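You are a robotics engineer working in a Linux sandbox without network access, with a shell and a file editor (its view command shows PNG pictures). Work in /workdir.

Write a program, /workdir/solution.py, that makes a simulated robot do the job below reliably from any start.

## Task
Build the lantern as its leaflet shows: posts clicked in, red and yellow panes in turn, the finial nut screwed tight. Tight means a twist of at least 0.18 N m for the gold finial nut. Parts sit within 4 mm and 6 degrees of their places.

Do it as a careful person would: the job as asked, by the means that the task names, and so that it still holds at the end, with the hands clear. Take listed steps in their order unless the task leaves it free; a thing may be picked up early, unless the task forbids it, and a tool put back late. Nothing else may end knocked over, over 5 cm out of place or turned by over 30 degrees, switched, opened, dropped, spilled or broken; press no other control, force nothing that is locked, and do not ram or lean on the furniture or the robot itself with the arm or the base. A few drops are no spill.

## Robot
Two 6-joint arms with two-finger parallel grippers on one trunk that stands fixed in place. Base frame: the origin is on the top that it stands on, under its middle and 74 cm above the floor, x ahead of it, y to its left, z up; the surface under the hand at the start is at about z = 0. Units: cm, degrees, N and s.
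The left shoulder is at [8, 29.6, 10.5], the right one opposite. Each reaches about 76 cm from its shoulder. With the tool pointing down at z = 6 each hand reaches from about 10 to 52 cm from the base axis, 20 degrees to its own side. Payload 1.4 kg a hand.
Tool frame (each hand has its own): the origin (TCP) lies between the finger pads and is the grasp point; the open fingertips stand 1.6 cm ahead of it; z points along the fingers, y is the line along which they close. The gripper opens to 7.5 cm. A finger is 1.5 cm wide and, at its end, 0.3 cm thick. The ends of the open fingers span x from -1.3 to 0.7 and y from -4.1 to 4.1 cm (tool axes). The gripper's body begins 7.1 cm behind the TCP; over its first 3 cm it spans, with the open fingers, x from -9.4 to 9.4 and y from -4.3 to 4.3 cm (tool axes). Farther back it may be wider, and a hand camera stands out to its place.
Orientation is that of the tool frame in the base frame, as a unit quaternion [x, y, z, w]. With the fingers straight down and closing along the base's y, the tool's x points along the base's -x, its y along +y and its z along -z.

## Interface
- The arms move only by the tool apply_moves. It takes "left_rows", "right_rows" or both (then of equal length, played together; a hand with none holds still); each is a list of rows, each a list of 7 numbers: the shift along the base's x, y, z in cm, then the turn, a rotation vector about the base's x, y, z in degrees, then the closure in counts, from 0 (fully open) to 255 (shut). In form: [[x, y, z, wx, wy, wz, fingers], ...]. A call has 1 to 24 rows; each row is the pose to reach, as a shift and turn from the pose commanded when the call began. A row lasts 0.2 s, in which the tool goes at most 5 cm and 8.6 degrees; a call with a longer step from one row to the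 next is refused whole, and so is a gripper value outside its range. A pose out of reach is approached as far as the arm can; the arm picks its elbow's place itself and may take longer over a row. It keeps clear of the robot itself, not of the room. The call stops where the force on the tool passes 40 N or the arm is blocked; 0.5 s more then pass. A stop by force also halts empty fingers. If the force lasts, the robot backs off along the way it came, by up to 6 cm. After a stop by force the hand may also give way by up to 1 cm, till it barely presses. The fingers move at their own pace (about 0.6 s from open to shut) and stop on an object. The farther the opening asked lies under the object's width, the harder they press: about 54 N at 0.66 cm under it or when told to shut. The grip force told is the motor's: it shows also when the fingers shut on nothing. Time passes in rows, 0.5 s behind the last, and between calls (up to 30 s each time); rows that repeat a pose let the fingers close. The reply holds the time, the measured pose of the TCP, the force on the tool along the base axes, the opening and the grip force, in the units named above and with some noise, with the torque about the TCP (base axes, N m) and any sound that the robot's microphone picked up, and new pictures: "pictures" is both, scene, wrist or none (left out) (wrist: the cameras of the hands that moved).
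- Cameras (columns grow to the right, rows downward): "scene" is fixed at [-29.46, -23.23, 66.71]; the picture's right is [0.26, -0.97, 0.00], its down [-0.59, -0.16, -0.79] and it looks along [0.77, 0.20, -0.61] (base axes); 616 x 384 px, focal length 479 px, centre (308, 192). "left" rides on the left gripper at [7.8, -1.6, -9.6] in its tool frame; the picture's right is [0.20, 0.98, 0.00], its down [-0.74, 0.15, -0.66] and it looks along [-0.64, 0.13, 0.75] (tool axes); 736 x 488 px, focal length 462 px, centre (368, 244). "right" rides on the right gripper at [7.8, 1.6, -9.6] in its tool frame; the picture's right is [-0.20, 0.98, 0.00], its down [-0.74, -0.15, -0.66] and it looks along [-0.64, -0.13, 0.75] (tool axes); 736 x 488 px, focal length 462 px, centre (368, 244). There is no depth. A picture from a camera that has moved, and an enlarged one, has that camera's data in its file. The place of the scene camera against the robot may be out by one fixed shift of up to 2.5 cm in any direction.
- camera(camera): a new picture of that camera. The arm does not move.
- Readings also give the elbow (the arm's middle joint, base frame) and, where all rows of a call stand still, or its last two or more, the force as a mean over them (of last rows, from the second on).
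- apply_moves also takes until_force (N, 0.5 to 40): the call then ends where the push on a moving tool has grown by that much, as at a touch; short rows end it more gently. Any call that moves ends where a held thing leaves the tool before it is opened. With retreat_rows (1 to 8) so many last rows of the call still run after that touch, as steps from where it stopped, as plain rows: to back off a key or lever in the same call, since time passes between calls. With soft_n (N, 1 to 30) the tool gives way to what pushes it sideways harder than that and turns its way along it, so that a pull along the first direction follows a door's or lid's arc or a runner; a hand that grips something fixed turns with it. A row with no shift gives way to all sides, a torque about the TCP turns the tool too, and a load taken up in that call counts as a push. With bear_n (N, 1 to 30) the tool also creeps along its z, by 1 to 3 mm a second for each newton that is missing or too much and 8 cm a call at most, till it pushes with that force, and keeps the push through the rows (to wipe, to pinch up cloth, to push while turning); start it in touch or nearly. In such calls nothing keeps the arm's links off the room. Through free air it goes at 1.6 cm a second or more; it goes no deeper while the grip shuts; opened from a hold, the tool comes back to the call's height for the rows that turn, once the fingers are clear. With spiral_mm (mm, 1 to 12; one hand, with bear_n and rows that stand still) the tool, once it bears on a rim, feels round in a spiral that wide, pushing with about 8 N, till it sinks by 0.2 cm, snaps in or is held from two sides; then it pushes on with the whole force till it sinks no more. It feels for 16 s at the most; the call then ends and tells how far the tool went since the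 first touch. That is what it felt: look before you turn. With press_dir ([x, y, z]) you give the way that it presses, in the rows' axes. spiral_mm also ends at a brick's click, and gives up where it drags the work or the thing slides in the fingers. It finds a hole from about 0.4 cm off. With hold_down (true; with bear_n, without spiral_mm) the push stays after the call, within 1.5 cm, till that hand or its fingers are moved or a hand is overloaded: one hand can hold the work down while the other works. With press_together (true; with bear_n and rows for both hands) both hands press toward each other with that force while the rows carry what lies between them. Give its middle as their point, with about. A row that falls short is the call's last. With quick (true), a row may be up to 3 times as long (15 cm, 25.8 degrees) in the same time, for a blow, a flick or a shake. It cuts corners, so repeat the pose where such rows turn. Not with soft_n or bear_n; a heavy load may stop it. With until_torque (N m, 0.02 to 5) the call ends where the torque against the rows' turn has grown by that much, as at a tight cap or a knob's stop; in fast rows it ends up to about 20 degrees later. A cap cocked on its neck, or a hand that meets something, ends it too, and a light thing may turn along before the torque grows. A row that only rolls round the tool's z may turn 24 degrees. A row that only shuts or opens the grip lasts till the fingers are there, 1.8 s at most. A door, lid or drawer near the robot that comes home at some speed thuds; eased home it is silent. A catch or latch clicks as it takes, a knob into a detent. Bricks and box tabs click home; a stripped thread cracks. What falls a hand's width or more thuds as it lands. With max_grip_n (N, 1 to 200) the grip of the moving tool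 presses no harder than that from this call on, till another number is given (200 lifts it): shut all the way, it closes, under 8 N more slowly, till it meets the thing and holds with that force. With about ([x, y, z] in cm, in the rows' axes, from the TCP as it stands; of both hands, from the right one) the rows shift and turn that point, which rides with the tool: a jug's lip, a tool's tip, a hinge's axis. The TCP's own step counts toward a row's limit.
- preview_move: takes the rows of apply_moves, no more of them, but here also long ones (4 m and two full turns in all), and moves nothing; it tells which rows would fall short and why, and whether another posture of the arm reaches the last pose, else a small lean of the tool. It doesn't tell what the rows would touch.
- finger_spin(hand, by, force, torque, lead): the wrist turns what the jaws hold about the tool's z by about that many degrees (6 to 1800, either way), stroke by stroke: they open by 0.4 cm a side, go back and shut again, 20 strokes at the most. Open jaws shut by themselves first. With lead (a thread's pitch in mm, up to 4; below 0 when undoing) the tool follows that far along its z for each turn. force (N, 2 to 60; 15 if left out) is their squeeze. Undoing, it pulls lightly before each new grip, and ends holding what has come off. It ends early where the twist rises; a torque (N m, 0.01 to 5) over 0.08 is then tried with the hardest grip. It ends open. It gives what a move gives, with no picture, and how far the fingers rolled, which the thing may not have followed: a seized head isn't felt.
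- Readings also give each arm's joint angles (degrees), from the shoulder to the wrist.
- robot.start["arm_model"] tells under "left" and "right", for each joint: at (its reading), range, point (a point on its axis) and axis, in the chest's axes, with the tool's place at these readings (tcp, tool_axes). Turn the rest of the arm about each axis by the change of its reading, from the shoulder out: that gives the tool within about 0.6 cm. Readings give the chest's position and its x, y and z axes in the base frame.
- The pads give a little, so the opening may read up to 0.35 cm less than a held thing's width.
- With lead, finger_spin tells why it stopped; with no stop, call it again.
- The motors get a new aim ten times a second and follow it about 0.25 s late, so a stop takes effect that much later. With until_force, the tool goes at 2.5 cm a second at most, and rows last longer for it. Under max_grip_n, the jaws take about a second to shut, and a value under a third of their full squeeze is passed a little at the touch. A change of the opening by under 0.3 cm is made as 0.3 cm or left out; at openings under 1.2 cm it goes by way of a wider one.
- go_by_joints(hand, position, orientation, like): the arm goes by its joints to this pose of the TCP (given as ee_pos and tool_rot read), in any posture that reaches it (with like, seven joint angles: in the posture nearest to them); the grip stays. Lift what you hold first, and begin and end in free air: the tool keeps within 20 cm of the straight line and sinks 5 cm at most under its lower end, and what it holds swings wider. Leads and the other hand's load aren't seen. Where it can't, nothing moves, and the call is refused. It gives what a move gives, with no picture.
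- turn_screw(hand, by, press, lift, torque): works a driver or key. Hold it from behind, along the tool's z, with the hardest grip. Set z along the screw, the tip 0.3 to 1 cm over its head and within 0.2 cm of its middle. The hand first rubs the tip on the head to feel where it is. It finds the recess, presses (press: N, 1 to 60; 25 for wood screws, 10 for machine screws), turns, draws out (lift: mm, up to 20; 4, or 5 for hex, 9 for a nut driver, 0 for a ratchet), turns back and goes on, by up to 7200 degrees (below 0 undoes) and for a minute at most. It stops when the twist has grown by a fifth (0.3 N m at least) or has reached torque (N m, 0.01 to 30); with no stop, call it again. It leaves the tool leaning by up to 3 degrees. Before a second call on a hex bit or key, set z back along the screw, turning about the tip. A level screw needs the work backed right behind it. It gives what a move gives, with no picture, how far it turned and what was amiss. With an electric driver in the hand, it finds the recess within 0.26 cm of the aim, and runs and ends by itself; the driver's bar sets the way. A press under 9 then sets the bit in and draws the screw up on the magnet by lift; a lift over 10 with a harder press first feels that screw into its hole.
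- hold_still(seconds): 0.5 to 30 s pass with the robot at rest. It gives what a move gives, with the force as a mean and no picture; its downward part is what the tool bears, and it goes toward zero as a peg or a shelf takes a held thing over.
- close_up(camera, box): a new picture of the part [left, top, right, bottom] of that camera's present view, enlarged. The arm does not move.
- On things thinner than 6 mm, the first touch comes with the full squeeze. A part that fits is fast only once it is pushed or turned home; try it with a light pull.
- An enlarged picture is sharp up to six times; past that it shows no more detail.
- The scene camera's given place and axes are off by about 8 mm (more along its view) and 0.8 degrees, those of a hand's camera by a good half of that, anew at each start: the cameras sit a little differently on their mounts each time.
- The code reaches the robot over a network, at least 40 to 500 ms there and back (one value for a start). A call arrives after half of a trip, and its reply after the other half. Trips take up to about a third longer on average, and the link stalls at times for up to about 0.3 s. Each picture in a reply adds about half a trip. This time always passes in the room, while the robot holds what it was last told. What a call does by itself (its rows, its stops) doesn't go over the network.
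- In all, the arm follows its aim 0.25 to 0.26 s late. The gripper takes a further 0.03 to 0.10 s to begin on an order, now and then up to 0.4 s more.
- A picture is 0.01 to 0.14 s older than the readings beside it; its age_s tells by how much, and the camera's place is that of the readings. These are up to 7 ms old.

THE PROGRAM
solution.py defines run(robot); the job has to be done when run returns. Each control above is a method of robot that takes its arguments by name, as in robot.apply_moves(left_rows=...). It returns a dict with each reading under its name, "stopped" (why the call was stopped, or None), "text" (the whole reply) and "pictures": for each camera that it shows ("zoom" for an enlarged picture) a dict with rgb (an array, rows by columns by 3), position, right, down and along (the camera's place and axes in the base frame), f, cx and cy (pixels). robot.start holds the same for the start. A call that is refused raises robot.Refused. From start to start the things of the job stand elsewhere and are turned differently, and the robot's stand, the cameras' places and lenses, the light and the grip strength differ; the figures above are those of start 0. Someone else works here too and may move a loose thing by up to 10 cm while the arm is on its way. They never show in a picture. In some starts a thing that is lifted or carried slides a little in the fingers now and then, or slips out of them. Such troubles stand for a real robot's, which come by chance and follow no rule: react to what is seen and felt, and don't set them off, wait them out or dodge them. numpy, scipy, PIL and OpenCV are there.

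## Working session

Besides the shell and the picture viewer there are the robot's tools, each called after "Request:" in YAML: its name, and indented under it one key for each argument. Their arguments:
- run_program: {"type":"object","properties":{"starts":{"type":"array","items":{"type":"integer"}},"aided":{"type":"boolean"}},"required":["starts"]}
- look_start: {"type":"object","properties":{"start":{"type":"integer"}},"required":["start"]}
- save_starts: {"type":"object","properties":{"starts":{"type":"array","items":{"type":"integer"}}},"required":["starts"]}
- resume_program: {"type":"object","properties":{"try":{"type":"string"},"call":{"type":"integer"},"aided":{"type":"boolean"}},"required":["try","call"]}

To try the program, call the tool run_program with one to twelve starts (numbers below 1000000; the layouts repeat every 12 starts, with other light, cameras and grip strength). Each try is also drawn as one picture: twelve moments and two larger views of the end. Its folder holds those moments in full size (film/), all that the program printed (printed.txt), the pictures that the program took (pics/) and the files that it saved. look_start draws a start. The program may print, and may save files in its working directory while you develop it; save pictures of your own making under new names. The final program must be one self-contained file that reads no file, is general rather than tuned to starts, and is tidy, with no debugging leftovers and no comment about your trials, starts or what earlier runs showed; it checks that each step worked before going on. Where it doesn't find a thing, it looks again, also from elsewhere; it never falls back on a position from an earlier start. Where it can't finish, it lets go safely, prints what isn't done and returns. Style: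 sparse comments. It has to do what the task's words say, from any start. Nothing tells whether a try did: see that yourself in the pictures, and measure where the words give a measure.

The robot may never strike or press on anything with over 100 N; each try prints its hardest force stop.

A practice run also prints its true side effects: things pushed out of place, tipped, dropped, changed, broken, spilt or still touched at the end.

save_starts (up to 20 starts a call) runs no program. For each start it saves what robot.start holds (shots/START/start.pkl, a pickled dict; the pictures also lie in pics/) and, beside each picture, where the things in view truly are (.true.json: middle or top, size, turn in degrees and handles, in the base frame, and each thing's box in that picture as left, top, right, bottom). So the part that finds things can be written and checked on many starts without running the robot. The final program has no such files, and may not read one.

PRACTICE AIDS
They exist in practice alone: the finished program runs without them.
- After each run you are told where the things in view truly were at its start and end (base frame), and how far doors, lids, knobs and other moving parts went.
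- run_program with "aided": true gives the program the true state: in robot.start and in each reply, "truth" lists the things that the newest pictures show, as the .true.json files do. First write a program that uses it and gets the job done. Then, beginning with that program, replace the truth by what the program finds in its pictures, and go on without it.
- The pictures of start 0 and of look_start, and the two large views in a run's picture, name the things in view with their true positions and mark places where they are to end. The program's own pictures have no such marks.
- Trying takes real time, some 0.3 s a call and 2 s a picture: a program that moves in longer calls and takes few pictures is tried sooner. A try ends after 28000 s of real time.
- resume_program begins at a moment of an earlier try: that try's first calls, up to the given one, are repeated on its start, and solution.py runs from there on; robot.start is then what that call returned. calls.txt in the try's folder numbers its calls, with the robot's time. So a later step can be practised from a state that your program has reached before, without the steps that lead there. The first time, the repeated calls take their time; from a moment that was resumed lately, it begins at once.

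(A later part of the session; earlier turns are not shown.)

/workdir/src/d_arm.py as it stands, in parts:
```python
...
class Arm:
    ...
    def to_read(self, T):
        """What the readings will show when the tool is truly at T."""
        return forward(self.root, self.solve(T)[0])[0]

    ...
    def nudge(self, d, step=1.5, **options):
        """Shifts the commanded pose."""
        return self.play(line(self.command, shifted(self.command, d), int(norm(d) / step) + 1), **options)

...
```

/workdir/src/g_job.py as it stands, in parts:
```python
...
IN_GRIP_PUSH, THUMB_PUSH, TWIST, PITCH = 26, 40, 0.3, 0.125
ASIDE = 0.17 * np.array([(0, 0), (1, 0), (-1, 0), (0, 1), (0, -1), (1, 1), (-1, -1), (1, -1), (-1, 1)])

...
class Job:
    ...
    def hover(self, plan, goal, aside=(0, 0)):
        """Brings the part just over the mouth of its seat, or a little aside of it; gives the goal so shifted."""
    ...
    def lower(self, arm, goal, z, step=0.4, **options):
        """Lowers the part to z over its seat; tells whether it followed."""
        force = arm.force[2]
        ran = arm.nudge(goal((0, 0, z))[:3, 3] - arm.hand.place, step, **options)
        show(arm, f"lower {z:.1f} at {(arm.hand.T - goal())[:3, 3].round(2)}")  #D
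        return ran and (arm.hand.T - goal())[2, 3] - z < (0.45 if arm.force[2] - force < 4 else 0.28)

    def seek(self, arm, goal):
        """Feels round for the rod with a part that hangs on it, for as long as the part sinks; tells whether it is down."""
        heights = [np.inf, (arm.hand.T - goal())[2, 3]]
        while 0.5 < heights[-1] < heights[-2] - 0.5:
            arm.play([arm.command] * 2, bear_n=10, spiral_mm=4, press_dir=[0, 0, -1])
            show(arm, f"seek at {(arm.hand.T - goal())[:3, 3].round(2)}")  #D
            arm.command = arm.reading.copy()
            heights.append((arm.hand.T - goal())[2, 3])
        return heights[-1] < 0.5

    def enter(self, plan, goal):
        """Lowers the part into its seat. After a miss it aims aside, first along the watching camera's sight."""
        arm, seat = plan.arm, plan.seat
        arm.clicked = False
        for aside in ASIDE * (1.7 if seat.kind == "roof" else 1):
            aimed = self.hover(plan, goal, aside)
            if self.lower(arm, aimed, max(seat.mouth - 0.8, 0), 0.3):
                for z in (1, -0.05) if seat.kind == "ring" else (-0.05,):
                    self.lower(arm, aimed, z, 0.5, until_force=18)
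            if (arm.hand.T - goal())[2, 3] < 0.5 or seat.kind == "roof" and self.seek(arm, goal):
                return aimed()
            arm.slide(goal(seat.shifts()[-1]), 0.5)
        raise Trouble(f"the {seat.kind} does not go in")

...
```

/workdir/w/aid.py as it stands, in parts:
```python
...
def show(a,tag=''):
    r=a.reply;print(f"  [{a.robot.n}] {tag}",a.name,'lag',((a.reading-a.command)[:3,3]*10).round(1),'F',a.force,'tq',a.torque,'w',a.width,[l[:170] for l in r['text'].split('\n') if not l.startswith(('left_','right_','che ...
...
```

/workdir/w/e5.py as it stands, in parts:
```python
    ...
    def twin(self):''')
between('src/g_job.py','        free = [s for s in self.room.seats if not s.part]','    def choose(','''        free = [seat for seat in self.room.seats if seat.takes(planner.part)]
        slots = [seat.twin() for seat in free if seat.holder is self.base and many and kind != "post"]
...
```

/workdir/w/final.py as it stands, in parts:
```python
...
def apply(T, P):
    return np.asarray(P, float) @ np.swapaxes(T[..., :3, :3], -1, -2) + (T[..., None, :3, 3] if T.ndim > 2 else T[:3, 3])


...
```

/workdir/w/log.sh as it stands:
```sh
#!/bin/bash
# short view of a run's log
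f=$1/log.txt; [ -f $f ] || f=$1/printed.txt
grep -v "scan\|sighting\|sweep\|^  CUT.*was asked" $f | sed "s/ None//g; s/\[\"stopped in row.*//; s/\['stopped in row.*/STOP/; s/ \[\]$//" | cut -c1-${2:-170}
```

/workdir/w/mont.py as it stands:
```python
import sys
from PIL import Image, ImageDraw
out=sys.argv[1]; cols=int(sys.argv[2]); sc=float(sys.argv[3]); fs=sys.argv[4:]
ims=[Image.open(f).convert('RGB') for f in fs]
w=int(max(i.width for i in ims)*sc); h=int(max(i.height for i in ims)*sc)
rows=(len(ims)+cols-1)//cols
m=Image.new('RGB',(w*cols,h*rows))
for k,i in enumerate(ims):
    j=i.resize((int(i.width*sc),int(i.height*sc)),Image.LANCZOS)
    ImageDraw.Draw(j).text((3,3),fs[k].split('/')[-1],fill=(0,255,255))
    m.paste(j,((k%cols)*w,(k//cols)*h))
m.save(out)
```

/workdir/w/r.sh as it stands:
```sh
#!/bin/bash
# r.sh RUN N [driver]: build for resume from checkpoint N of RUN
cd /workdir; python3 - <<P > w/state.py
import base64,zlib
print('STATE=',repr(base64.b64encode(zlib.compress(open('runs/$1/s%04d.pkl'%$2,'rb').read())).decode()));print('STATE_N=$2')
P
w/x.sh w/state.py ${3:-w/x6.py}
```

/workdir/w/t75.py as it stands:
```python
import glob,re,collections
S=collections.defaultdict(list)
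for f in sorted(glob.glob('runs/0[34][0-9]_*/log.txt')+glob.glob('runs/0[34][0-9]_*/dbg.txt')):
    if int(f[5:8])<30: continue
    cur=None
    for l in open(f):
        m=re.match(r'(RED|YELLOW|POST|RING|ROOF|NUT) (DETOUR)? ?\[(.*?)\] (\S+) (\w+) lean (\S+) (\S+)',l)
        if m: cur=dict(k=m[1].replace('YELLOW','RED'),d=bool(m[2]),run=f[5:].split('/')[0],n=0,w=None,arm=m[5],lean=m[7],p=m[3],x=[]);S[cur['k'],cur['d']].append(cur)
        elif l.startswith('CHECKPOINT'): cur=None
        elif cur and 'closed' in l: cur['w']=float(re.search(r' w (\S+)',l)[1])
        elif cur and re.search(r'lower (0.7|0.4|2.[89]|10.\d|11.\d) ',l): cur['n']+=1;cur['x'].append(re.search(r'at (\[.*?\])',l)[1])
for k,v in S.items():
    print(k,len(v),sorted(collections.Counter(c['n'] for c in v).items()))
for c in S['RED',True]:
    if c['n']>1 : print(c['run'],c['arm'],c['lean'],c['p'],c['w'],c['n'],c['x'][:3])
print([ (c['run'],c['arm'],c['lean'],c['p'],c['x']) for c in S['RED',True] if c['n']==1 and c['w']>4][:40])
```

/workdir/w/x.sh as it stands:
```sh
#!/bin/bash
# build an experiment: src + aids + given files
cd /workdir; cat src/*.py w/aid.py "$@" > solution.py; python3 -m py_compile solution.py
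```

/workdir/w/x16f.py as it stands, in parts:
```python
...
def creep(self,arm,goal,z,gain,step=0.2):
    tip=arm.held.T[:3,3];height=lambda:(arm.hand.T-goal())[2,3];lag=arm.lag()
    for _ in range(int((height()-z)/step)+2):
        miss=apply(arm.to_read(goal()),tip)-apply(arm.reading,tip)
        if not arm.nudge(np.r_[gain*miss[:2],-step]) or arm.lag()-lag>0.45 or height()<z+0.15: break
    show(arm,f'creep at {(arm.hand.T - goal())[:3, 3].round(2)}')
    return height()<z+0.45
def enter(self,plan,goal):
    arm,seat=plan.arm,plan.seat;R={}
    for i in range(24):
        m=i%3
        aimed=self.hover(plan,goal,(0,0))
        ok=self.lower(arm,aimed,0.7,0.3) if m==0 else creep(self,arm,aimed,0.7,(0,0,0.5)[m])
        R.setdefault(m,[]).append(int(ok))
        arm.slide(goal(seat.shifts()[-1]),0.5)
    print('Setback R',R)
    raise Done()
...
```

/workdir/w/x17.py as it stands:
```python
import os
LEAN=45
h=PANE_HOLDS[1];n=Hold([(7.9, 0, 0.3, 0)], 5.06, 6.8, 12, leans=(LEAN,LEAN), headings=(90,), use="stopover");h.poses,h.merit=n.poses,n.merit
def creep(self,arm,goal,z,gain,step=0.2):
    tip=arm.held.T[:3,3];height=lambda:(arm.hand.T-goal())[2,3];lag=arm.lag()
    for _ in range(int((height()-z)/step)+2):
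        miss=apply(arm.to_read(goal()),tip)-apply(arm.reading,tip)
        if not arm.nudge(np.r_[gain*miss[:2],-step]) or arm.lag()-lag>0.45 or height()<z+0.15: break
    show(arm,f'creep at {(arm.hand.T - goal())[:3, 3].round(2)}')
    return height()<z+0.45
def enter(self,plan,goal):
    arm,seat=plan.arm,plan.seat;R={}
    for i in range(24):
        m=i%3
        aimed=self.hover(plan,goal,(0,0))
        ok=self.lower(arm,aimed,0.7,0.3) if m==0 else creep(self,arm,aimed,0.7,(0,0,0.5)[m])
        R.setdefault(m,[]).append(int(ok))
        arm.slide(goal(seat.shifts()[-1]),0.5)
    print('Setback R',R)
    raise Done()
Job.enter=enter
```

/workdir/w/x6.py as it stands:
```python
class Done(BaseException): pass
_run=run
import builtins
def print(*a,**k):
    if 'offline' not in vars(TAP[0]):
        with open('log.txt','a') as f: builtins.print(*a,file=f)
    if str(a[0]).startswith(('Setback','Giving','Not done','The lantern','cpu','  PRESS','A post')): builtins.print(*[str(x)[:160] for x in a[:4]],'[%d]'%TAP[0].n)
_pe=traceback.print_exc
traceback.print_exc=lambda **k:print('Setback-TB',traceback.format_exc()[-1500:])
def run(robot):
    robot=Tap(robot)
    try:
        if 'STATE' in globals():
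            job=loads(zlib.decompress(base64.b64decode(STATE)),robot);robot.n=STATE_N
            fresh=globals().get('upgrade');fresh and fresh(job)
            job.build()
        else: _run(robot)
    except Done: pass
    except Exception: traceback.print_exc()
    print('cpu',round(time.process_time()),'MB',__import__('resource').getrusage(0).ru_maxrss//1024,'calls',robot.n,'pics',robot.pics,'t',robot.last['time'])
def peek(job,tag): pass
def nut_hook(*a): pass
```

View /tmp/m.png

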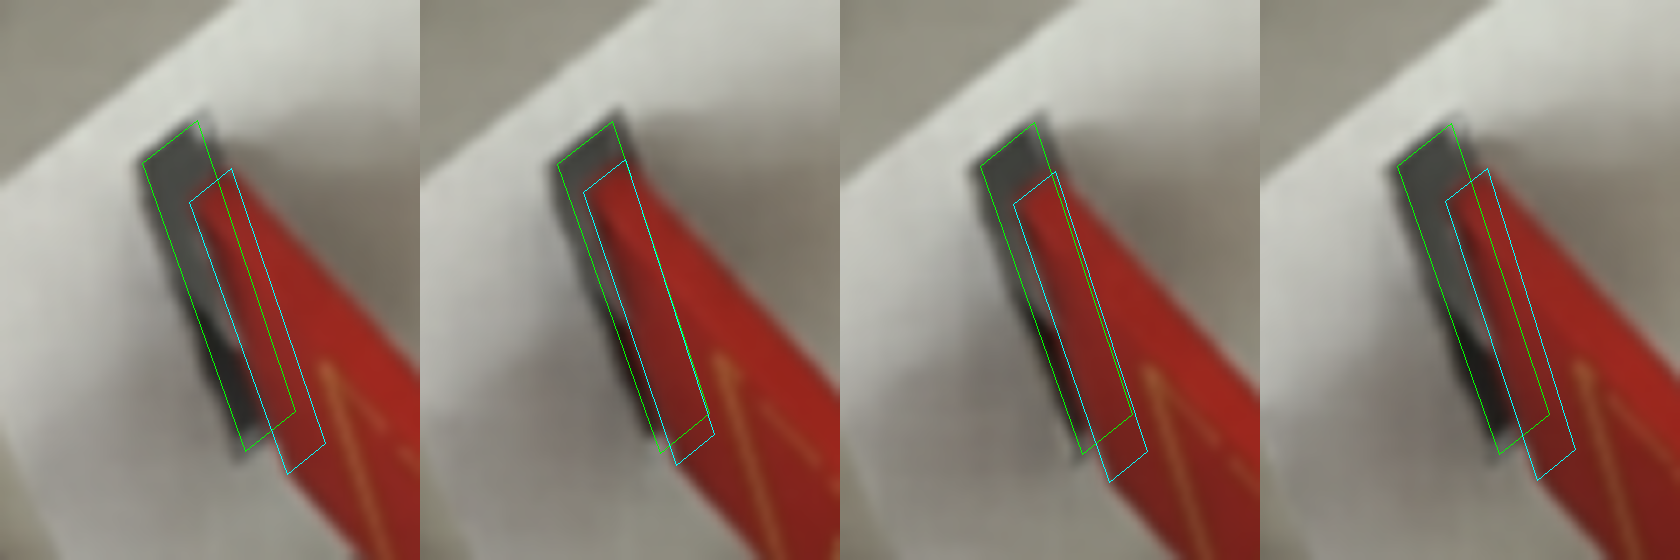

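```bash
cd /workdir && for r in 047_start343 044_start326 046_start338 046_start334 046_start335; do echo $r; w/log.sh runs/$r 100 | grep -B1 "^RED\|^YELLOW\|^POST DET\|not go in" | grep -v "^--" | paste - - | cut -c1-130 | grep "DETOUR\|not go" ; done
```

```text
047_start343
CHECKPOINT 355 t=521	RED DETOUR [ 36.1 -25.8   0.5] 7.8 right lean 30.0 30.0
CHECKPOINT 467 t=677	RED DETOUR [ 16. -14.   0.] -3.0 right lean 9.0 10.0
CHECKPOINT 491 t=730	RED DETOUR [ 41.9 -35.6   0.5] 1.2 right lean 30.0 60.0
  [605] lower 0.7 at [0.37 0.   1.4 ] right lag [ 1.7 -0.2  7.3] F [-2.1 -0.5  4.3] tq [0.03 0.13 0.	Setback: the red does not go 
CHECKPOINT 753 t=1090	YELLOW DETOUR [ 36.1 -25.7   0.5] 6.9 right lean 40.0 40.0
044_start326
CHECKPOINT 453 t=818	YELLOW DETOUR [ 32.9 -28.8   0.5] 6.7 right lean 35.0 35.0
  [588] lower 0.7 at [ 0.09 -0.07  1.3 ] right lag [-0.2 -0.6  3.9] F [ 0.3 -0.2  2.1] tq [-0.03  0.	Setback: the red does not go 
CHECKPOINT 622 t=1068	YELLOW DETOUR [26. 14.  0.] -0.4 left lean 10.0 10.0
CHECKPOINT 647 t=1138	YELLOW DETOUR [ 40.6 -30.3   0.4] 2.2 right lean 35.0 55.0
046_start338
CHECKPOINT 448 t=726	YELLOW DETOUR [32.  8.  0.] -4.4 right lean 20.0 10.0
CHECKPOINT 471 t=777	YELLOW DETOUR [ 40.7 -30.    0.5] 2.2 right lean 35.0 55.0
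CHECKPOINT 591 t=919	YELLOW DETOUR [ 33.2 -28.9   0.5] 6.0 right lean 35.0 35.0
046_start334
CHECKPOINT 383 t=650	RED DETOUR [ 38.  -26.8   0.5] 7.3 right lean 30.0 30.0
CHECKPOINT 449 t=754	RED DETOUR [ 38.1 -26.7   0.5] 1.6 right lean 15.0 15.0
  [589] lower 0.7 at [ 0.15 -0.17  1.55] left lag [ 1.6 -1.2  6.1] F [-0.7  1.3  5.9] tq [ 0.19  0.1	Setback: the red does not go 
CHECKPOINT 745 t=1217	YELLOW DETOUR [ 37.4 -35.2   0.5] 6.8 right lean 15.0 15.0
CHECKPOINT 810 t=1321	YELLOW DETOUR [ 38.  -26.6   0.5] 5.7 right lean 35.0 35.0
046_start335
CHECKPOINT 384 t=522	RED DETOUR [52.6 10.   0.5] 3.2 right lean 60.0 60.0
CHECKPOINT 624 t=787	YELLOW DETOUR [52.3  2.5  0.5] 2.4 right lean 45.0 45.0
```

```bash
cd /workdir && sed -i 's/^LEAN=45/LEAN=35/; s/for i in range(24):/for i in range(28):/; s/m=i%3/m=i%2*2/' w/x17.py && cat w/x6.py w/x17.py > w/x16f.py; w/r.sh 044_start326 453 w/x16f.py
```

```text
(no output)
```

Request:
resume_program:
  try: "044_start326"
  call: 453

```text
start 326: the program ran to its end; ended at 1215 s after 347 calls; force stops 0; side effects: lamp pane is still touched; picture: runs/051_start326/film.png
truly, at the start (base frame, cm): lantern base middle [20.2, -7.9, 7.2], turned -54.0 degrees; red lantern pane middle [25.9, -26.9, 5.1], turned -97.0 degrees; yellow lantern pane middle [24.8, -35.5, 5.1], turned -97.0 degrees; red lantern pane middle [32.3, -36.4, 5.1], turned -97.0 degrees; yellow lantern pane middle [33.3, -27.8, 5.1], turned -97.0 degrees; red lantern pane middle [40.8, -28.7, 5.1], turned -97.0 degrees; yellow lantern pane middle [39.7, -37.3, 5.1], turned -97.0 degrees; lantern roof middle [42.7, -7.0, 1.9], turned -86.0 degrees; lantern post middle [29.5, 26.8, 5.3], turned -100.0 degrees; lantern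 post middle [28.3, 19.9, 5.3], turned -100.0 degrees; lantern post middle [36.4, 25.6, 5.3], turned -100.0 degrees; lantern post middle [35.2, 18.7, 5.3], turned -100.0 degrees; lantern post middle [43.3, 24.4, 5.3], turned -100.0 degrees; lantern post middle [42.1, 17.5, 5.3], turned -100.0 degrees; gold finial nut middle [4.4, 12.1, 1.3], turned -74.0 degrees; short gold divider middle [36.0, 34.9, 1.8], turned 0.0 degrees
truly, at the end (base frame, cm): lantern base middle [20.2, -7.9, 7.2], turned -54.0 degrees; yellow lantern pane middle [25.9, -10.5, 5.7], turned 66.0 degrees; red lantern pane middle [20.9, -14.1, 5.7], turned 6.0 degrees; yellow lantern pane middle [15.1, -11.6, 5.7], turned -54.0 degrees; red lantern pane middle [25.3, -4.2, 5.7], turned -54.0 degrees; yellow lantern pane middle [33.3, -27.8, 7.0], turned -97.0 degrees; ring light middle [20.3, -7.9, 4.8], turned -135.0 degrees; lantern roof middle [42.7, -7.0, 1.9], turned -86.0 degrees; lantern post middle [16.0, -2.1, 5.9], turned 145.0 degrees; lantern post middle [27.4, -7.1, 5.9], turned -124.0 degrees; lantern post middle [23.2, -1.3, 5.9], turned -133.0 degrees; lantern post middle [24.4, -13.7, 5.9], turned -154.0 degrees; lantern post middle [17.3, -14.5, 5.9], turned -155.0 degrees; gold finial nut middle [4.4, 12.1, 1.3], turned -74.0 degrees; pane holder middle [32.8, -32.1, 1.0], turned -97.0 degrees; post holder middle [35.8, 22.1, 1.0], turned -100.0 degrees
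Setback R {0: [1, 1, 0, 1, 0, 0, 1, 1, 1, 1, 1, 1, 1, 0], 2: [0, 1, 1, 1, 1, 1, 1, 1, 1, 1, 1, 1, 1, 0]} [800]
cpu 8 MB 155 [800]
```

```bash
cd /workdir && w/log.sh runs/051_start326 150 | grep "creep\|lower\|miss" | cut -c1-120 | head -70
```

```text
  miss [0.09 0.66]
  [476] lower 0.7 at [-0.02  0.02  0.79] right lag [-1.3 -0.5  1.9] F [-0.6 -0.8  1. ] tq [-0.03  0.04 -0.05] w 5.07
  miss [0.05 0.23]
  [490] creep at [0.41 0.07 1.41] right lag [5.7 1.3 6.3] F [ 1.3 -0.2  7.2] tq [0.09 0.11 0.04] w 5.07
  miss [0.18 6.82]
  miss [0.08 0.4 ]
  [500] lower 0.7 at [0.08 0.09 0.72] right lag [-0.9  0.3  1.3] F [-0.6 -0.1  0.9] tq [-0.03  0.05  0.  ] w 5.07
  miss [0.11 0.62]
  [509] creep at [ 0.07 -0.07  0.77] right lag [-1.6 -1.1  0.7] F [-0.2  0.   1.6] tq [-0.04  0.06  0.02] w 5.07
  miss [0.04 0.17]
  [513] lower 0.7 at [ 0.65 -0.01  1.38] right lag [6.3 0.2 7.2] F [-0.9 -1.6  6. ] tq [0.04 0.09 0.06] w 5.07
  miss [0.1  7.43]
  miss [0.1  1.16]
  [530] creep at [ 0.   -0.05  0.83] right lag [-1.8 -0.8  0.9] F [2.1 0.6 2.3] tq [-0.03  0.1   0.01] w 5.03
  miss [0.11 0.34]
  [538] lower 0.7 at [0.01 0.04 0.78] right lag [-0.8  0.   1.1] F [0.5 0.5 2. ] tq [0.01 0.05 0.04] w 5.03
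  miss [0.25 0.25]
  [555] creep at [ 0.07 -0.02  0.72] right lag [-1.5 -0.8  1.6] F [0.9 1.1 2.5] tq [-0.07  0.1  -0.05] w 5.03
  miss [0.11 0.69]
  [559] lower 0.7 at [ 0.48 -0.05  1.43] right lag [ 5.5 -0.   7.6] F [-0.7 -1.4  5.5] tq [0.05 0.11 0.02] w 5.07
  miss [0.08 6.36]
  miss [0.11 0.28]
  [576] creep at [-0.05  0.08  0.69] right lag [0.2 1.1 1.6] F [-0.2 -0.3  2.2] tq [0.03 0.07 0.01] w 5.07
  miss [0.14 1.09]
  [588] lower 0.7 at [ 0.43 -0.03  1.42] right lag [ 3.7 -0.5  9.1] F [ 0.8 -0.3  4.9] tq [0.03 0.12 0.08] w 5.07
  miss [0.1  7.23]
  miss [0.11 0.5 ]
  [609] creep at [0.02 0.   0.71] right lag [-1.6 -0.4  0.3] F [1.5 0.4 0. ] tq [-0.02  0.    0.01] w 5.03
  miss [0.24 0.42]
  [622] lower 0.7 at [ 0.1  -0.06  0.95] right lag [-0.3 -0.9  1.5] F [-0.4 -0.6  0.6] tq [-0.04  0.04 -0.02] w 5.07
  miss [0.15 0.97]
  [639] creep at [-0.01 -0.09  0.73] right lag [-1.3 -0.6 -0.5] F [-1.3  0.   1.6] tq [-0.02  0.03 -0.02] w 5.03
  miss [0.06 0.42]
  [643] lower 0.7 at [-0.03 -0.06  0.69] right lag [-0.2 -1.1  0.1] F [-0.7  0.3  2.4] tq [-0.01  0.1  -0.03] w 5.03
  miss [0.08 0.51]
  [653] creep at [-0.01  0.04  0.62] right lag [-1.3  0.4 -0.8] F [ 2.7 -0.3  1.6] tq [ 0.   -0.02  0.02] w 5.07
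  miss [0.06 0.49]
  [660] lower 0.7 at [-0.04 -0.04  0.77] right lag [-1.5 -0.8 -0.4] F [0.9 0.5 1.8] tq [-0.04  0.05 -0.04] w 5.03
  miss [0.18 0.72]
  [678] creep at [0.06 0.07 0.78] right lag [-2.1  0.  -0.1] F [-0.4 -0.6  1.8] tq [-0.04  0.08  0.06] w 5.03
  miss [0.15 0.28]
  [684] lower 0.7 at [-0.02 -0.03  0.57] right lag [-1.2 -0.3 -1. ] F [0.1 0.4 2.5] tq [-0.01  0.09 -0.03] w 5.03
  miss [0.08 0.11]
  [695] creep at [0.01 0.07 0.62] right lag [-1.6  0.9 -0.6] F [-1.2 -2.  -0.8] tq [-0.01  0.08  0.09] w 5.07
  miss [0.19 0.72]
  [708] lower 0.7 at [-0.    0.09  0.68] right lag [-1.6 -0.1  0.1] F [-1.   0.4  1.5] tq [0.01 0.08 0.01] w 5.03
  miss [0.04 0.18]
  [720] creep at [-0.04 -0.07  0.76] right lag [-0.6 -1.1  2. ] F [-1.2  0.5  1.7] tq [0.   0.06 0.02] w 5.07
  miss [0.06 0.72]
  [731] lower 0.7 at [0.01 0.14 0.82] right lag [-1.7  0.  -0.4] F [ 0.2 -2.6  2.3] tq [-0.04  0.08  0.06] w 5.07
  miss [0.13 0.3 ]
  [746] creep at [0.06 0.11 0.7 ] right lag [-1.4  0.3 -0.3] F [ 1.6 -0.9  2.6] tq [0.   0.09 0.08] w 5.07
  miss [0.06 0.92]
  [756] lower 0.7 at [ 0.02 -0.18  0.69] right lag [-0.7 -0.9  0.2] F [-1.6  1.5  2.4] tq [-0.02  0.1  -0.07] w 5.07
  miss [0.11 0.18]
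  [769] creep at [0.06 0.06 0.82] right lag [-0.3 -0.4  0.4] F [-0.8  0.2  2.4] tq [-0.01  0.07  0.  ] w 5.07
  miss [0.06 1.29]
  [778] lower 0.7 at [0.31 0.12 1.39] right lag [ 1.8 -0.   5.5] F [-0.3 -1.   3. ] tq [-0.03  0.11  0.02] w 5.07
  miss [0.15 2.4 ]
  miss [0.26 0.44]
  miss [0.12 0.23]
  [799] creep at [ 0.08 -0.05  1.3 ] right lag [ 2.3 -0.4  7.5] F [-0.2 -0.3  3.7] tq [0.   0.18 0.06] w 5.07
```

```bash
cd /workdir && w/log.sh runs/047_start346 190 | sed -n '/CHECKPOINT 38[0-9]\|CHECKPOINT 39[0-9]/,/Setback/p' | head -60
```

```text
CHECKPOINT 382 t=532
RED  [ 26.3 -15.    1.1] 9.4 right lean 10.0 10.0
  [386] fix pane rack: 1.00:72 all 0.97:205 palm(3.4,0.3) pane rack(0.2,0.1)
  [389] fix pane rack: 1.00:68 all 0.97:250 palm(0.8,0.1) pane rack(0.4,0.1)
  [391] closed right lag [-0.8 -0.   1.7] F [-0.9 -0.7  1.2] tq [ 0.01  0.01 -0.02] w 0.33
  watch 563 14.4 [[17. 10. 26.]] [-36.  -2. 106.  49. -48. -31.]
  [396] fix base: 0.96:182/0.95:75 all 0.92:518 | 0.92:238/1.00:55 all 0.92:551 palm(2.0,0.1) palm(4.4,0.5) red(1.3,0.3) base(0.1,0.2)
  [401] fix base: 0.92:223/0.69:25 all 0.89:543 | 0.88:223/1.00:48 all 0.90:531 palm(0.6,0.1) palm(0.6,0.1) red(0.5,0.2) base(0.1,0.1)
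  miss [0.12 0.17]
  [404] lower 0.7 at [-0.02 -0.05  1.23] right lag [-0.6 -0.6  5. ] F [ 0.6 -0.2 23. ] tq [ 0.09 -0.11  0.02] w 0.33
  [407] fix base: 0.93:225/0.71:27 all 0.90:540 | 0.90:222/1.00:47 all 0.91:529 palm(1.2,0.1) palm(0.5,0.1) red(2.4,1.7) base(0.4,0.1)
  miss [0.12 1.52]
  [410] lower 0.7 at [-0.1  -0.1   1.38] right lag [-1.5 -0.1  6.7] F [ 0.5  0.  21.9] tq [ 0.06 -0.09  0.01] w 0.33
  [415] fix base: 0.91:227/0.63:29 all 0.89:549 | 0.90:222/1.00:38 all 0.91:513 palm(0.6,0.1) palm(0.2,0.1) red(0.8,0.4) base(0.1,0.0)
  miss [0.15 0.52]
  [418] lower 0.7 at [-0.03 -0.05  1.22] right lag [-1.2 -1.9  7. ] F [-0.8 -1.2 24.1] tq [ 0.13 -0.15 -0.03] w 0.33
  [423] fix base: 0.91:226/0.76:28 all 0.90:542 | 0.90:223/1.00:41 all 0.90:516 palm(0.8,0.1) palm(0.4,0.1) red(1.1,0.9) base(0.2,0.1)
  miss [0.09 1.15]
  [430] lower 0.7 at [-0.07 -0.08  1.42] right lag [-0.3 -0.3  7.5] F [ 0.1 -0.3 21.2] tq [ 0.02 -0.04 -0.03] w 0.33
  [433] fix base: 0.94:211/0.71:27 all 0.91:526 | 0.91:223/1.00:47 all 0.92:531 palm(0.7,0.1) palm(0.2,0.0) red(1.2,0.9) base(0.3,0.0)
  miss [0.2  0.82]
  [441] lower 0.7 at [0.53 0.19 1.24] right lag [4.9 2.2 6.4] F [ 0.7  0.7 16.7] tq [0.05 0.06 0.  ] w 0.33
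  [446] before slid: 0.90:220/0.64:30 all 0.89:531 | 0.91:224/0.50:36 all 0.86:507 palm(0.6,0.3) palm(0.4,0.1) red(3.6,2.7) base(0.2,0.0)
  [446] fix base: 0.90:219/0.69:41 all 0.89:539 | 0.92:222/1.00:40 all 0.91:517 palm(0.7,0.3) palm(0.3,0.0) red(0.0,0.0) base(0.2,0.0)
  miss [0.47 5.81]
  [450] fix base: 0.89:213/0.62:20 all 0.89:519 | 0.92:223/0.95:38 all 0.91:508 palm(1.0,0.2) palm(0.3,0.0) red(0.3,0.2) base(0.4,0.0)
  miss [0.29 0.82]
  [458] lower 0.7 at [-0.03  0.05  1.24] right lag [-0.3 -0.9  6.7] F [-3.7 -1.7 24. ] tq [ 0.1  -0.07  0.  ] w 0.33
  [461] fix base: 0.93:204/0.44:33 all 0.89:513 | 0.91:224/1.00:49 all 0.91:535 palm(0.5,0.1) palm(0.3,0.0) red(2.0,1.5) base(0.1,0.1)
  miss [0.04 1.23]
  [469] lower 0.7 at [0.43 0.15 1.19] right lag [4.3 2.2 5.9] F [ 1.  -1.6 11.6] tq [-0.05  0.16 -0.04] w 0.33
  [474] fix base: 0.92:196/0.84:36 all 0.91:507 | 0.91:224/0.51:36 all 0.86:506 palm(0.5,0.2) palm(0.2,0.1) red(2.8,2.2) base(0.2,0.0)
  miss [0.41 1.42]
  [482] lower 0.7 at [-0.   -0.06  1.18] right lag [16.3  8.8 10.4] F [-1.7 -0.3 20.8] tq [ 0.19 -0.47 -0.03] w 0.33
  [487] fix base: 0.91:194/0.79:28 all 0.90:492 | 0.90:221/1.00:41 all 0.91:519 palm(0.9,0.1) palm(0.4,0.1) red(5.9,3.9) base(0.3,0.2)
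  miss [0.25 3.91]
  [491] fix base: 0.91:184/0.58:24 all 0.88:492 | 0.92:222/0.97:36 all 0.91:506 palm(0.7,0.1) palm(0.1,0.1) red(0.1,0.2) base(0.2,0.0)
  miss [0.3  0.55]
  [494] lower 0.7 at [0.12 0.02 1.2 ] right lag [0.5 0.9 6.4] F [-3.  -2.4 18.2] tq [0.04 0.02 0.01] w 0.33
Setback: the red does not go in
```

```bash
cd /workdir && R=runs/047_start346; python3 w/mont.py /tmp/m.png 2 1 $R/f0401_0*.jpg $R/f0401_1*.jpg $R/f0844_0*.jpg $R/f0844_1*.jpg
```

```text
(no output)
```

View /tmp/m.png

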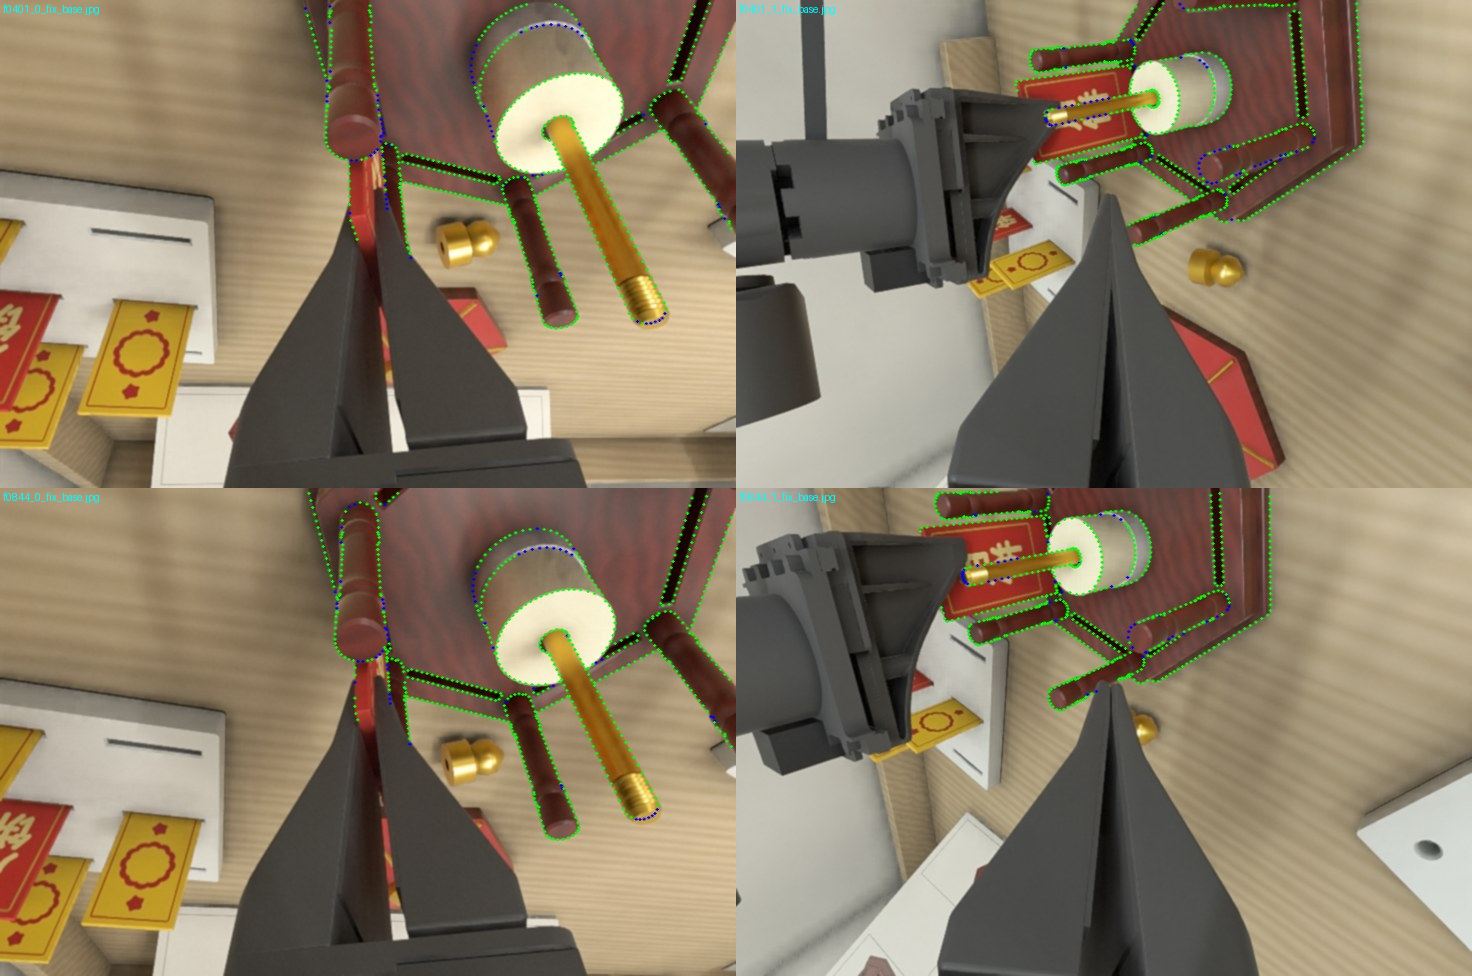

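```bash
cd /workdir && w/log.sh runs/047_start346 190 | sed -n '/\[494\] lower/,/CHECKPOINT 604/p' | cut -c1-150 | head -50; sed -n 130,262p src/e_plan.py
```

```text
  [494] lower 0.7 at [0.12 0.02 1.2 ] right lag [0.5 0.9 6.4] F [-3.  -2.4 18.2] tq [0.04 0.02 0.01] w 0.33
Setback: the red does not go in
  review base 0.87 [0.2 0.1] [0.9 1.  0.9 0.7 1.  0.8 0.7 0.9 0.9]
  review pane rack 0.84 [0.1 0.1] [0.8 1.  1.  1. ]
  review post rack 0.89 [0.4 0.1] [0.9]
  review roof 0.86 [0.1 0.1] [0.9]
  review nut 0.85 [0.1 0.5] [0.9]
CHECKPOINT 523 t=705
  [526] lower -0.1 at [ 0.17  0.12 -0.04] right lag [ 1.9 -2.1  3.9] F [1.6 0.4 3.5] tq [-0.08  0.02  0.03] w 0.33
CHECKPOINT 528 t=716
RED DETOUR [34.  4.  0.] -2.9 left lean 5.0 5.0
  [533] glance red: 1.00:70 all 1.00:70 palm(11.4,0.8) red(10.9,13.9)
  [535] fix red: 1.00:151 all 1.00:151 palm(11.2,1.2) red(10.9,13.4)
  [538] fix red: 1.00:165 all 1.00:165 palm(1.4,0.2) red(1.0,0.4)
  [541] touch [0.   0.14 0.38] left lag [ 0.1  1.7 -2. ] F [ 1.3 -0.4  1.3] tq [0.07 0.01 0.05] w 6.83
  [542] touch [ 0.13 -0.06  0.26] left lag [ 1.4  1.  -1.7] F [-5.7  3.6 -0.5] tq [ 0.02 -0.05 -0.01] w 6.83
  [543] touch [-0.19  0.01 -0.01] left lag [-0.5  1.1 -2.9] F [ 7.2 -4.   1. ] tq [ 0.05  0.06 -0.01] w 6.83
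  [544] touch [-0.19  0.06 -0.08] left lag [-2.4  1.7 -2.2] F [ 2.4 -2.4  2. ] tq [0.06 0.06 0.  ] w 6.83
  [545] touch [-0.09  0.04 -0.1 ] left lag [-3.3  2.2 -1. ] F [-7.  3.  0.] tq [ 0.05 -0.04  0.03] w 6.83
  [546] touch [-0.06  0.09 -0.12] left lag [-3.9  3.1  0.3] F [ 5.7 -4.1  7.9] tq [ 0.31  0.1  -0.01] w 6.83
  [547] touch [-0.1   0.03 -0.13] left lag [-4.8  3.5  1.7] F [ 4.6 -2.1  8. ] tq [0.31 0.16 0.03] w 6.83
  [548] closed left lag [-4.5  4.4  1.4] F [ 2.  -1.5  6.3] tq [ 0.22  0.01 -0.05] w 5.03
  [552] lower -0.1 at [ 0.09 -0.13  0.02] left lag [2.  0.3 2.5] F [ 0.9 -0.2  1.8] tq [ 0.07 -0.01 -0.03] w 5.03
CHECKPOINT 554 t=764
RED DETOUR [ 52.9 -27.5   0.5] 0.6 right lean 30.0 60.0
  [559] glance red: 1.00:209 all 1.00:209 palm(3.8,0.3) red(3.5,0.7)
  [561] fix red: 1.00:100 all 1.00:100 palm(4.1,0.1) red(2.8,0.7)
  [564] fix red: 1.00:105 all 1.00:105 palm(1.0,0.0) red(1.0,0.3)
  [568] touch [-0.2   0.11  0.44] right lag [-10.3   5.8   2.8] F [-7.6  0.9 18. ] tq [1.79 1.43 1.09] w 6.78
  [569] touch [-0.17  0.08  0.42] right lag [-12.    6.7   4.1] F [-9.9 -2.2 22.8] tq [2.25 1.75 1.4 ] w 6.75
  [570] closed right lag [-9.2 11.3  2.6] F [-11.   -3.2  18.9] tq [1.77 1.27 1.08] w 5.0
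  watch 584 13.9 [[55.  8. 27.]] [-34.  16.  92.   9. -26. 111.]
  [577] fix pane rack: 0.00:0/0.80:91 all 0.86:192 | 0.98:153/0.95:60 all 0.97:388 palm(2.7,0.3) palm(4.3,0.8) red(4.6,0.9) pane rack(0.3,0.2)
  [583] fix pane rack: 0.00:0/1.00:37 all 0.96:158 | 0.99:152/1.00:80 all 0.98:384 palm(0.6,0.2) palm(0.4,0.1) red(0.5,0.7) pane rack(0.1,0.1)
  miss [0.04 0.85]
  [588] lower 0.7 at [ 0.27 -0.03  1.1 ] right lag [ 4.3 -1.   9.2] F [ 0.2 -0.4  3.5] tq [0.   0.06 0.03] w 5.0
  [589] lower -0.1 at [ 0.55 -0.04  0.87] right lag [10.1 -1.5 18.1] F [ 0.5 -1.1  5.6] tq [0.01 0.   0.02] w 5.0
  [593] fix pane rack: 0.00:0/1.00:35 all 1.00:162 | 0.98:152/0.94:81 all 0.96:388 palm(0.6,0.1) palm(0.3,0.0) red(1.5,0.8) pane rack(0.2,0.0)
  miss [0.15 0.44]
  [599] lower 0.7 at [ 0.06 -0.04  0.86] right lag [ 0.  -0.8  5.3] F [0.6 0.2 2. ] tq [ 0.02  0.05 -0.02] w 5.0
  [600] lower -0.1 at [ 0.09 -0.03 -0.08] right lag [ 0.8 -1.2  5.1] F [0.2 0.4 3.2] tq [-0.01  0.06 -0.01] w 5.0
  [604] fix pane rack: 0.00:0 all 0.99:189 | 0.98:152 all 0.97:344 palm(0.7,0.1) palm(0.3,0.0) pane rack(0.1,0.0)
  confirm red [ 0.97 68.69] 0.07 0.3
CHECKPOINT 604 t=846
    def options(self, poses, moves=LIFTS, among=None, final=False):
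        """For each arm and hold: the ease of each grasp with the part in the best of these poses, and the tool's pose."""
        found = {}
        for arm in self.room.arms:
            for hold in self.holds:
                T = poses[None] @ hold.poses[:, None]
                score = np.full(T.shape[:2], -np.inf)
                wanted = np.isfinite(among[arm, hold][0]) if among else np.ones(len(T), bool)
                if wanted.any() and (hold.use == "final" or not final):
                    score[wanted] = self.ease(arm, hold, T[wanted], moves)
                found[arm, hold] = score.max(1), T[np.arange(len(T)), score.argmax(1)]
        return found

    def as_held(self, arm, hold, seat):
        """The best way into a seat with the grasp that the hand has now."""
        T = seat.node.world() @ seat.poses @ inv(self.part.T)
        score = self.ease(arm, hold, T, seat.moves())
        return Plan(score.max(), arm, hold, None, None, T[score.argmax()], seat)

    def link(self, picks, places, seat):
        plans = []
        for (arm, hold), (a, pick) in picks.items():
            b, place = places[arm, hold]
            score = hold.merit + a + b + arm.random.normal(0, self.room.whim, len(a))
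            k = np.argmax(score)
            plans.append(Plan(score[k], arm, hold, hold.poses[k], pick[k], place[k], seat))
        return max(plans, key=lambda plan: plan.score)

    def into(self, seat, picks=None, final=False):
        return self.options(seat.node.world() @ seat.poses, seat.moves(), picks, final)

    def out_of(self, T):
        return self.options(T @ alike(self.part.kind))

    def in_place(self, seat):
        """The best grasp of the part as it sits in its seat."""
        picks = self.options(self.part.world() @ alike(self.part.kind), seat.moves()[1:], final=True)
        return self.link(picks, picks, seat)

    def direct(self, seat):
        self.picks = self.out_of(self.part.world())
        return self.link(self.picks, self.into(seat, self.picks, True), seat)

    def detour(self, seat, spares):
        """The first move of the best chain of two or three."""
        end, stops = self.into(seat, final=True), []
        for spare in spares:
            leave = self.out_of(spare.node.world() @ (spare.poses[0] if spare.settled is None else spare.settled))
            stops.append((self.link(self.picks, self.into(spare, self.picks), spare), leave, self.link(leave, end, seat).score))
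        chains = [(weakest(first.score, last), first) for first, _, last in stops]
        if max((score for score, _ in chains), default=-np.inf) < 2:
            for second, _, last in stops:
                if np.isfinite(last):
                    come = self.into(second.seat)
                    chains += [(weakest(first.score, self.link(leave, come, None).score, last) - 1, first) for first, leave, _ in stops]
        score, first = max(chains, key=lambda chain: chain[0], default=(-np.inf, None))
        return first and first._replace(score=score)

    def openness(self, P):
        """Rates places on the table by the room round them and by how easy they are to reach."""
        room = self.room
        gap = np.min([gap_to(t, P) - 2 * (extent([t])[:, 2].max() > 5) for t in room.obstacles() if t is not self.part], 0)
        gap = np.minimum(gap, inside(room.ground_fence, P) - 2)
        reach = np.min([np.abs(norm(P[..., :2] - arm.root[:2], axis=-1) - 31) for arm in room.arms], 0)
        return gap, np.minimum(gap, 12) - np.maximum(reach - 7, 0) / 2

    def free_spots(self, n):
        P = spots(np.arange(12, 54, 2), np.arange(-36, 37, 2), 0.5)
        gap, score = self.openness(P)
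        score, found = np.where(gap > 3, score, -np.inf), []
        while len(found) < n and np.isfinite(score.max()):
            found.append(P[np.argmax(score)] * (1, 1, 0))
            score[norm(P - found[-1], axis=1) < 7] = -np.inf
        return found

    def pushes(self, n=3000):
        """Level pushes of the part toward open table: where the fingertips start, their shift, and what it is worth."""
        room, part, random = self.room, self.part, self.room.left.random
        B, r = apply(part.world(), CARGO[part.kind][:, :3]), CARGO[part.kind][:, 3]
        way, length = rz(random.uniform(0, 360, n))[:, :, 0], random.uniform(3, 14, (n, 1))
        met = B[random.integers(len(B), size=n)]
        behind = met[:, None] - way[:, None] * np.arange(0.5, 11, 0.25)[:, None]
        tip = behind[np.arange(n), np.argmax(gap_to(part, behind) > 1.2, 1)]
        tip[:, 2] = np.maximum(met[:, 2] - 0.3, 0.25)
        moved = B + (way * length)[:, None, None] * np.linspace(0, 1, 7)[:, None, None]
        gap = np.min([gap_to(t, moved) - r for t in room.obstacles() if t is not part], 0).min(2)
        jammed = np.maximum(min(gap[0, 0], 0) - gap.min(1), 0)
        to_go = cdist(moved[:, -1].mean(1), self.free_spots(6) or [B[0]]).min(1)
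        worth = (np.minimum(self.openness(moved[:, -1] * (1, 1, 0))[1].min(1), 4) / 2 - to_go / 2 - 6 * jammed
                 - norm(np.cross(met - B.mean(0), way), axis=1) + random.normal(0, room.whim, n))
        return tip, way * (length + 0.8), worth

    def shove(self):
        """The best push that an arm can do with its fingers shut: arm, first pose and shift; or None."""
        tips, shifts, worths = self.pushes()
        strokes, k = [], np.repeat(np.argsort(-worths)[:1200], 25)
        for arm in self.room.arms:
            other, draw = self.room.other(arm), lambda a, b: arm.random.uniform(a, b, len(k))
            R = pointing(heading(tips[k] - arm.root) + draw(-120, 120), draw(-40, 65)) @ turn(0, draw(-0.6, 0.6))
            T, shift, worth = pose(tips[k] - 1.6 * R[:, :, 2], R), shifts[k], worths[k] - R[:, 2, 2]
            stages = [(shifted(T, s * shift + z * UP), [self.part]) for s, z in ((1, 0.4), (0.6, 0.4), (0.3, 0.4), (1, 3))]
            for S, skip in [(backed(shifted(T, 0.4 * UP), cm), []) for cm in (0, 2.5, 5)] + stages:
                q, space = arm.solve(S)
                worth[(space < 3) | (np.abs(q[:, 0]) > 1.65) | (np.abs(q[:, 4]) > 1.2)] = -np.inf
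                live = np.flatnonzero(np.isfinite(worth))
                if len(live):
                    gap = arm.clearance(q[live], 0, False, skip, [other.solve(other.parking())[0]])
                    worth[live] += np.where(gap > -0.2, np.minimum(gap, 1) - 1, -np.inf) / 2
            strokes.append((worth.max(), arm, T[worth.argmax()], shift[worth.argmax()]))
        best = max(strokes, key=lambda stroke: stroke[0])
        return best[1:] if np.isfinite(best[0]) else None

    def table_seats(self, many, tilts=(90,)):
        """Places on the table; a post or pane is put down with one of these tilts, and comes to lie flat."""
        kind, seats, way = self.part.kind, [], [(0, 0, 3), (0, 0, 1)]
        for spot in self.free_spots(12 if many else 4):
            arm = min(self.room.arms, key=lambda arm: norm(spot - arm.root))
            turned = [pose(spot, rz(heading(arm.root - spot) + a)) for a in (range(0, 360, 40) if many else (0, 70, -70))]
            if kind == "roof" or kind == "ring" and self.part.axis[2] > 0.7:
                seats.append(Seat(kind, None, pose(spot), way))
            elif kind in ("ring", "nut"):
                tipped = [pose((0, 0, 0.43 * BULK[kind][0][0]), rz(a) @ ry(t)) for t in (-26, 26) for a in range(0, 360, 15)]
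                seats.append(Seat(kind, None, pose(spot), way, poses=np.array(tipped), settled=np.eye(4)))
                rims = [np.eye(4)] + [pose((0, 0, 1.05), ry(30))] * (kind == "ring")
                poses = np.concatenate([T @ LYING[kind] @ TWOFOLD for T in rims])
                seats += [Seat(kind, None, T, way, poses=poses, settled=LYING[kind]) for T in turned]
            else:
                poses = np.concatenate([pose(LYING[kind][:3, 3] + z * UP, ry(t - 90) @ LYING[kind][:3, :3]) @ TWOFOLD
                                        for t in tilts for z in (0, 0.8)[:1 + (kind != "post")]])
                seats += [Seat(kind, None, T @ TWOFOLD[1], way, poses=poses, settled=LYING[kind]) for T in turned]
        return seats
```

```bash
cd /workdir && cp -r src w/src_bak17 && python3 - <<'E'
import sys
sys.path.insert(0,'w'); from ed import *
sub('src/g_job.py','''(0, -1), (1, 1), (-1, -1), (1, -1), (-1, 1)])''','''(0, -1), (2, 0), (-2, 0), (1, 1), (-1, -1), (1, -1), (-1, 1)])''')
sub('src/g_job.py','''    def seek(self, arm, goal):''','''    def creep(self, arm, goal, z):
        """Like lower, but in small steps that each steer the part's foot back over its seat."""
        foot, lag, height = arm.held.T[:3, 3], arm.lag(), lambda: (arm.hand.T - goal())[2, 3]
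        for _ in range(8):
            miss = apply(arm.to_read(goal()), foot) - apply(arm.reading, foot)
            if not arm.nudge((*miss[:2] / 2, -0.2)) or arm.lag() - lag > 0.45 or height() < z + 0.15:
                break
        show(arm, f"creep {z:.1f} at {(arm.hand.T - goal())[:3, 3].round(2)}")  #D
        return height() < z + 0.35

    def seek(self, arm, goal):''')
sub('src/g_job.py','''            aimed = self.hover(plan, goal, aside)
            if self.lower(arm, aimed, max(seat.mouth - 0.8, 0), 0.3):''','''            aimed, within = self.hover(plan, goal, aside), max(seat.mouth - 0.8, 0)
            if self.creep(arm, aimed, within) if seat.kind in PRINT else self.lower(arm, aimed, within, 0.3):''')
E
grep -n "^PRINT" src/*.py; sed -i 's/re.search(r.lower (0.7/re.search(r'"'"'(lower|creep) (0.7/' w/t75.py; grep -n "creep" w/t75.py; w/x.sh w/x6.py
```

```text
src/f_survey.py:3:PRINT = {"red": ("red", 7.05), "yellow": ("gold", 7.75)}
11:        elif cur and re.search(r'(lower|creep) (0.7|0.4|2.[89]|10.\d|11.\d) ',l): cur['n']+=1;cur['x'].append(re.search(r'at (\[.*?\])',l)[1])
```

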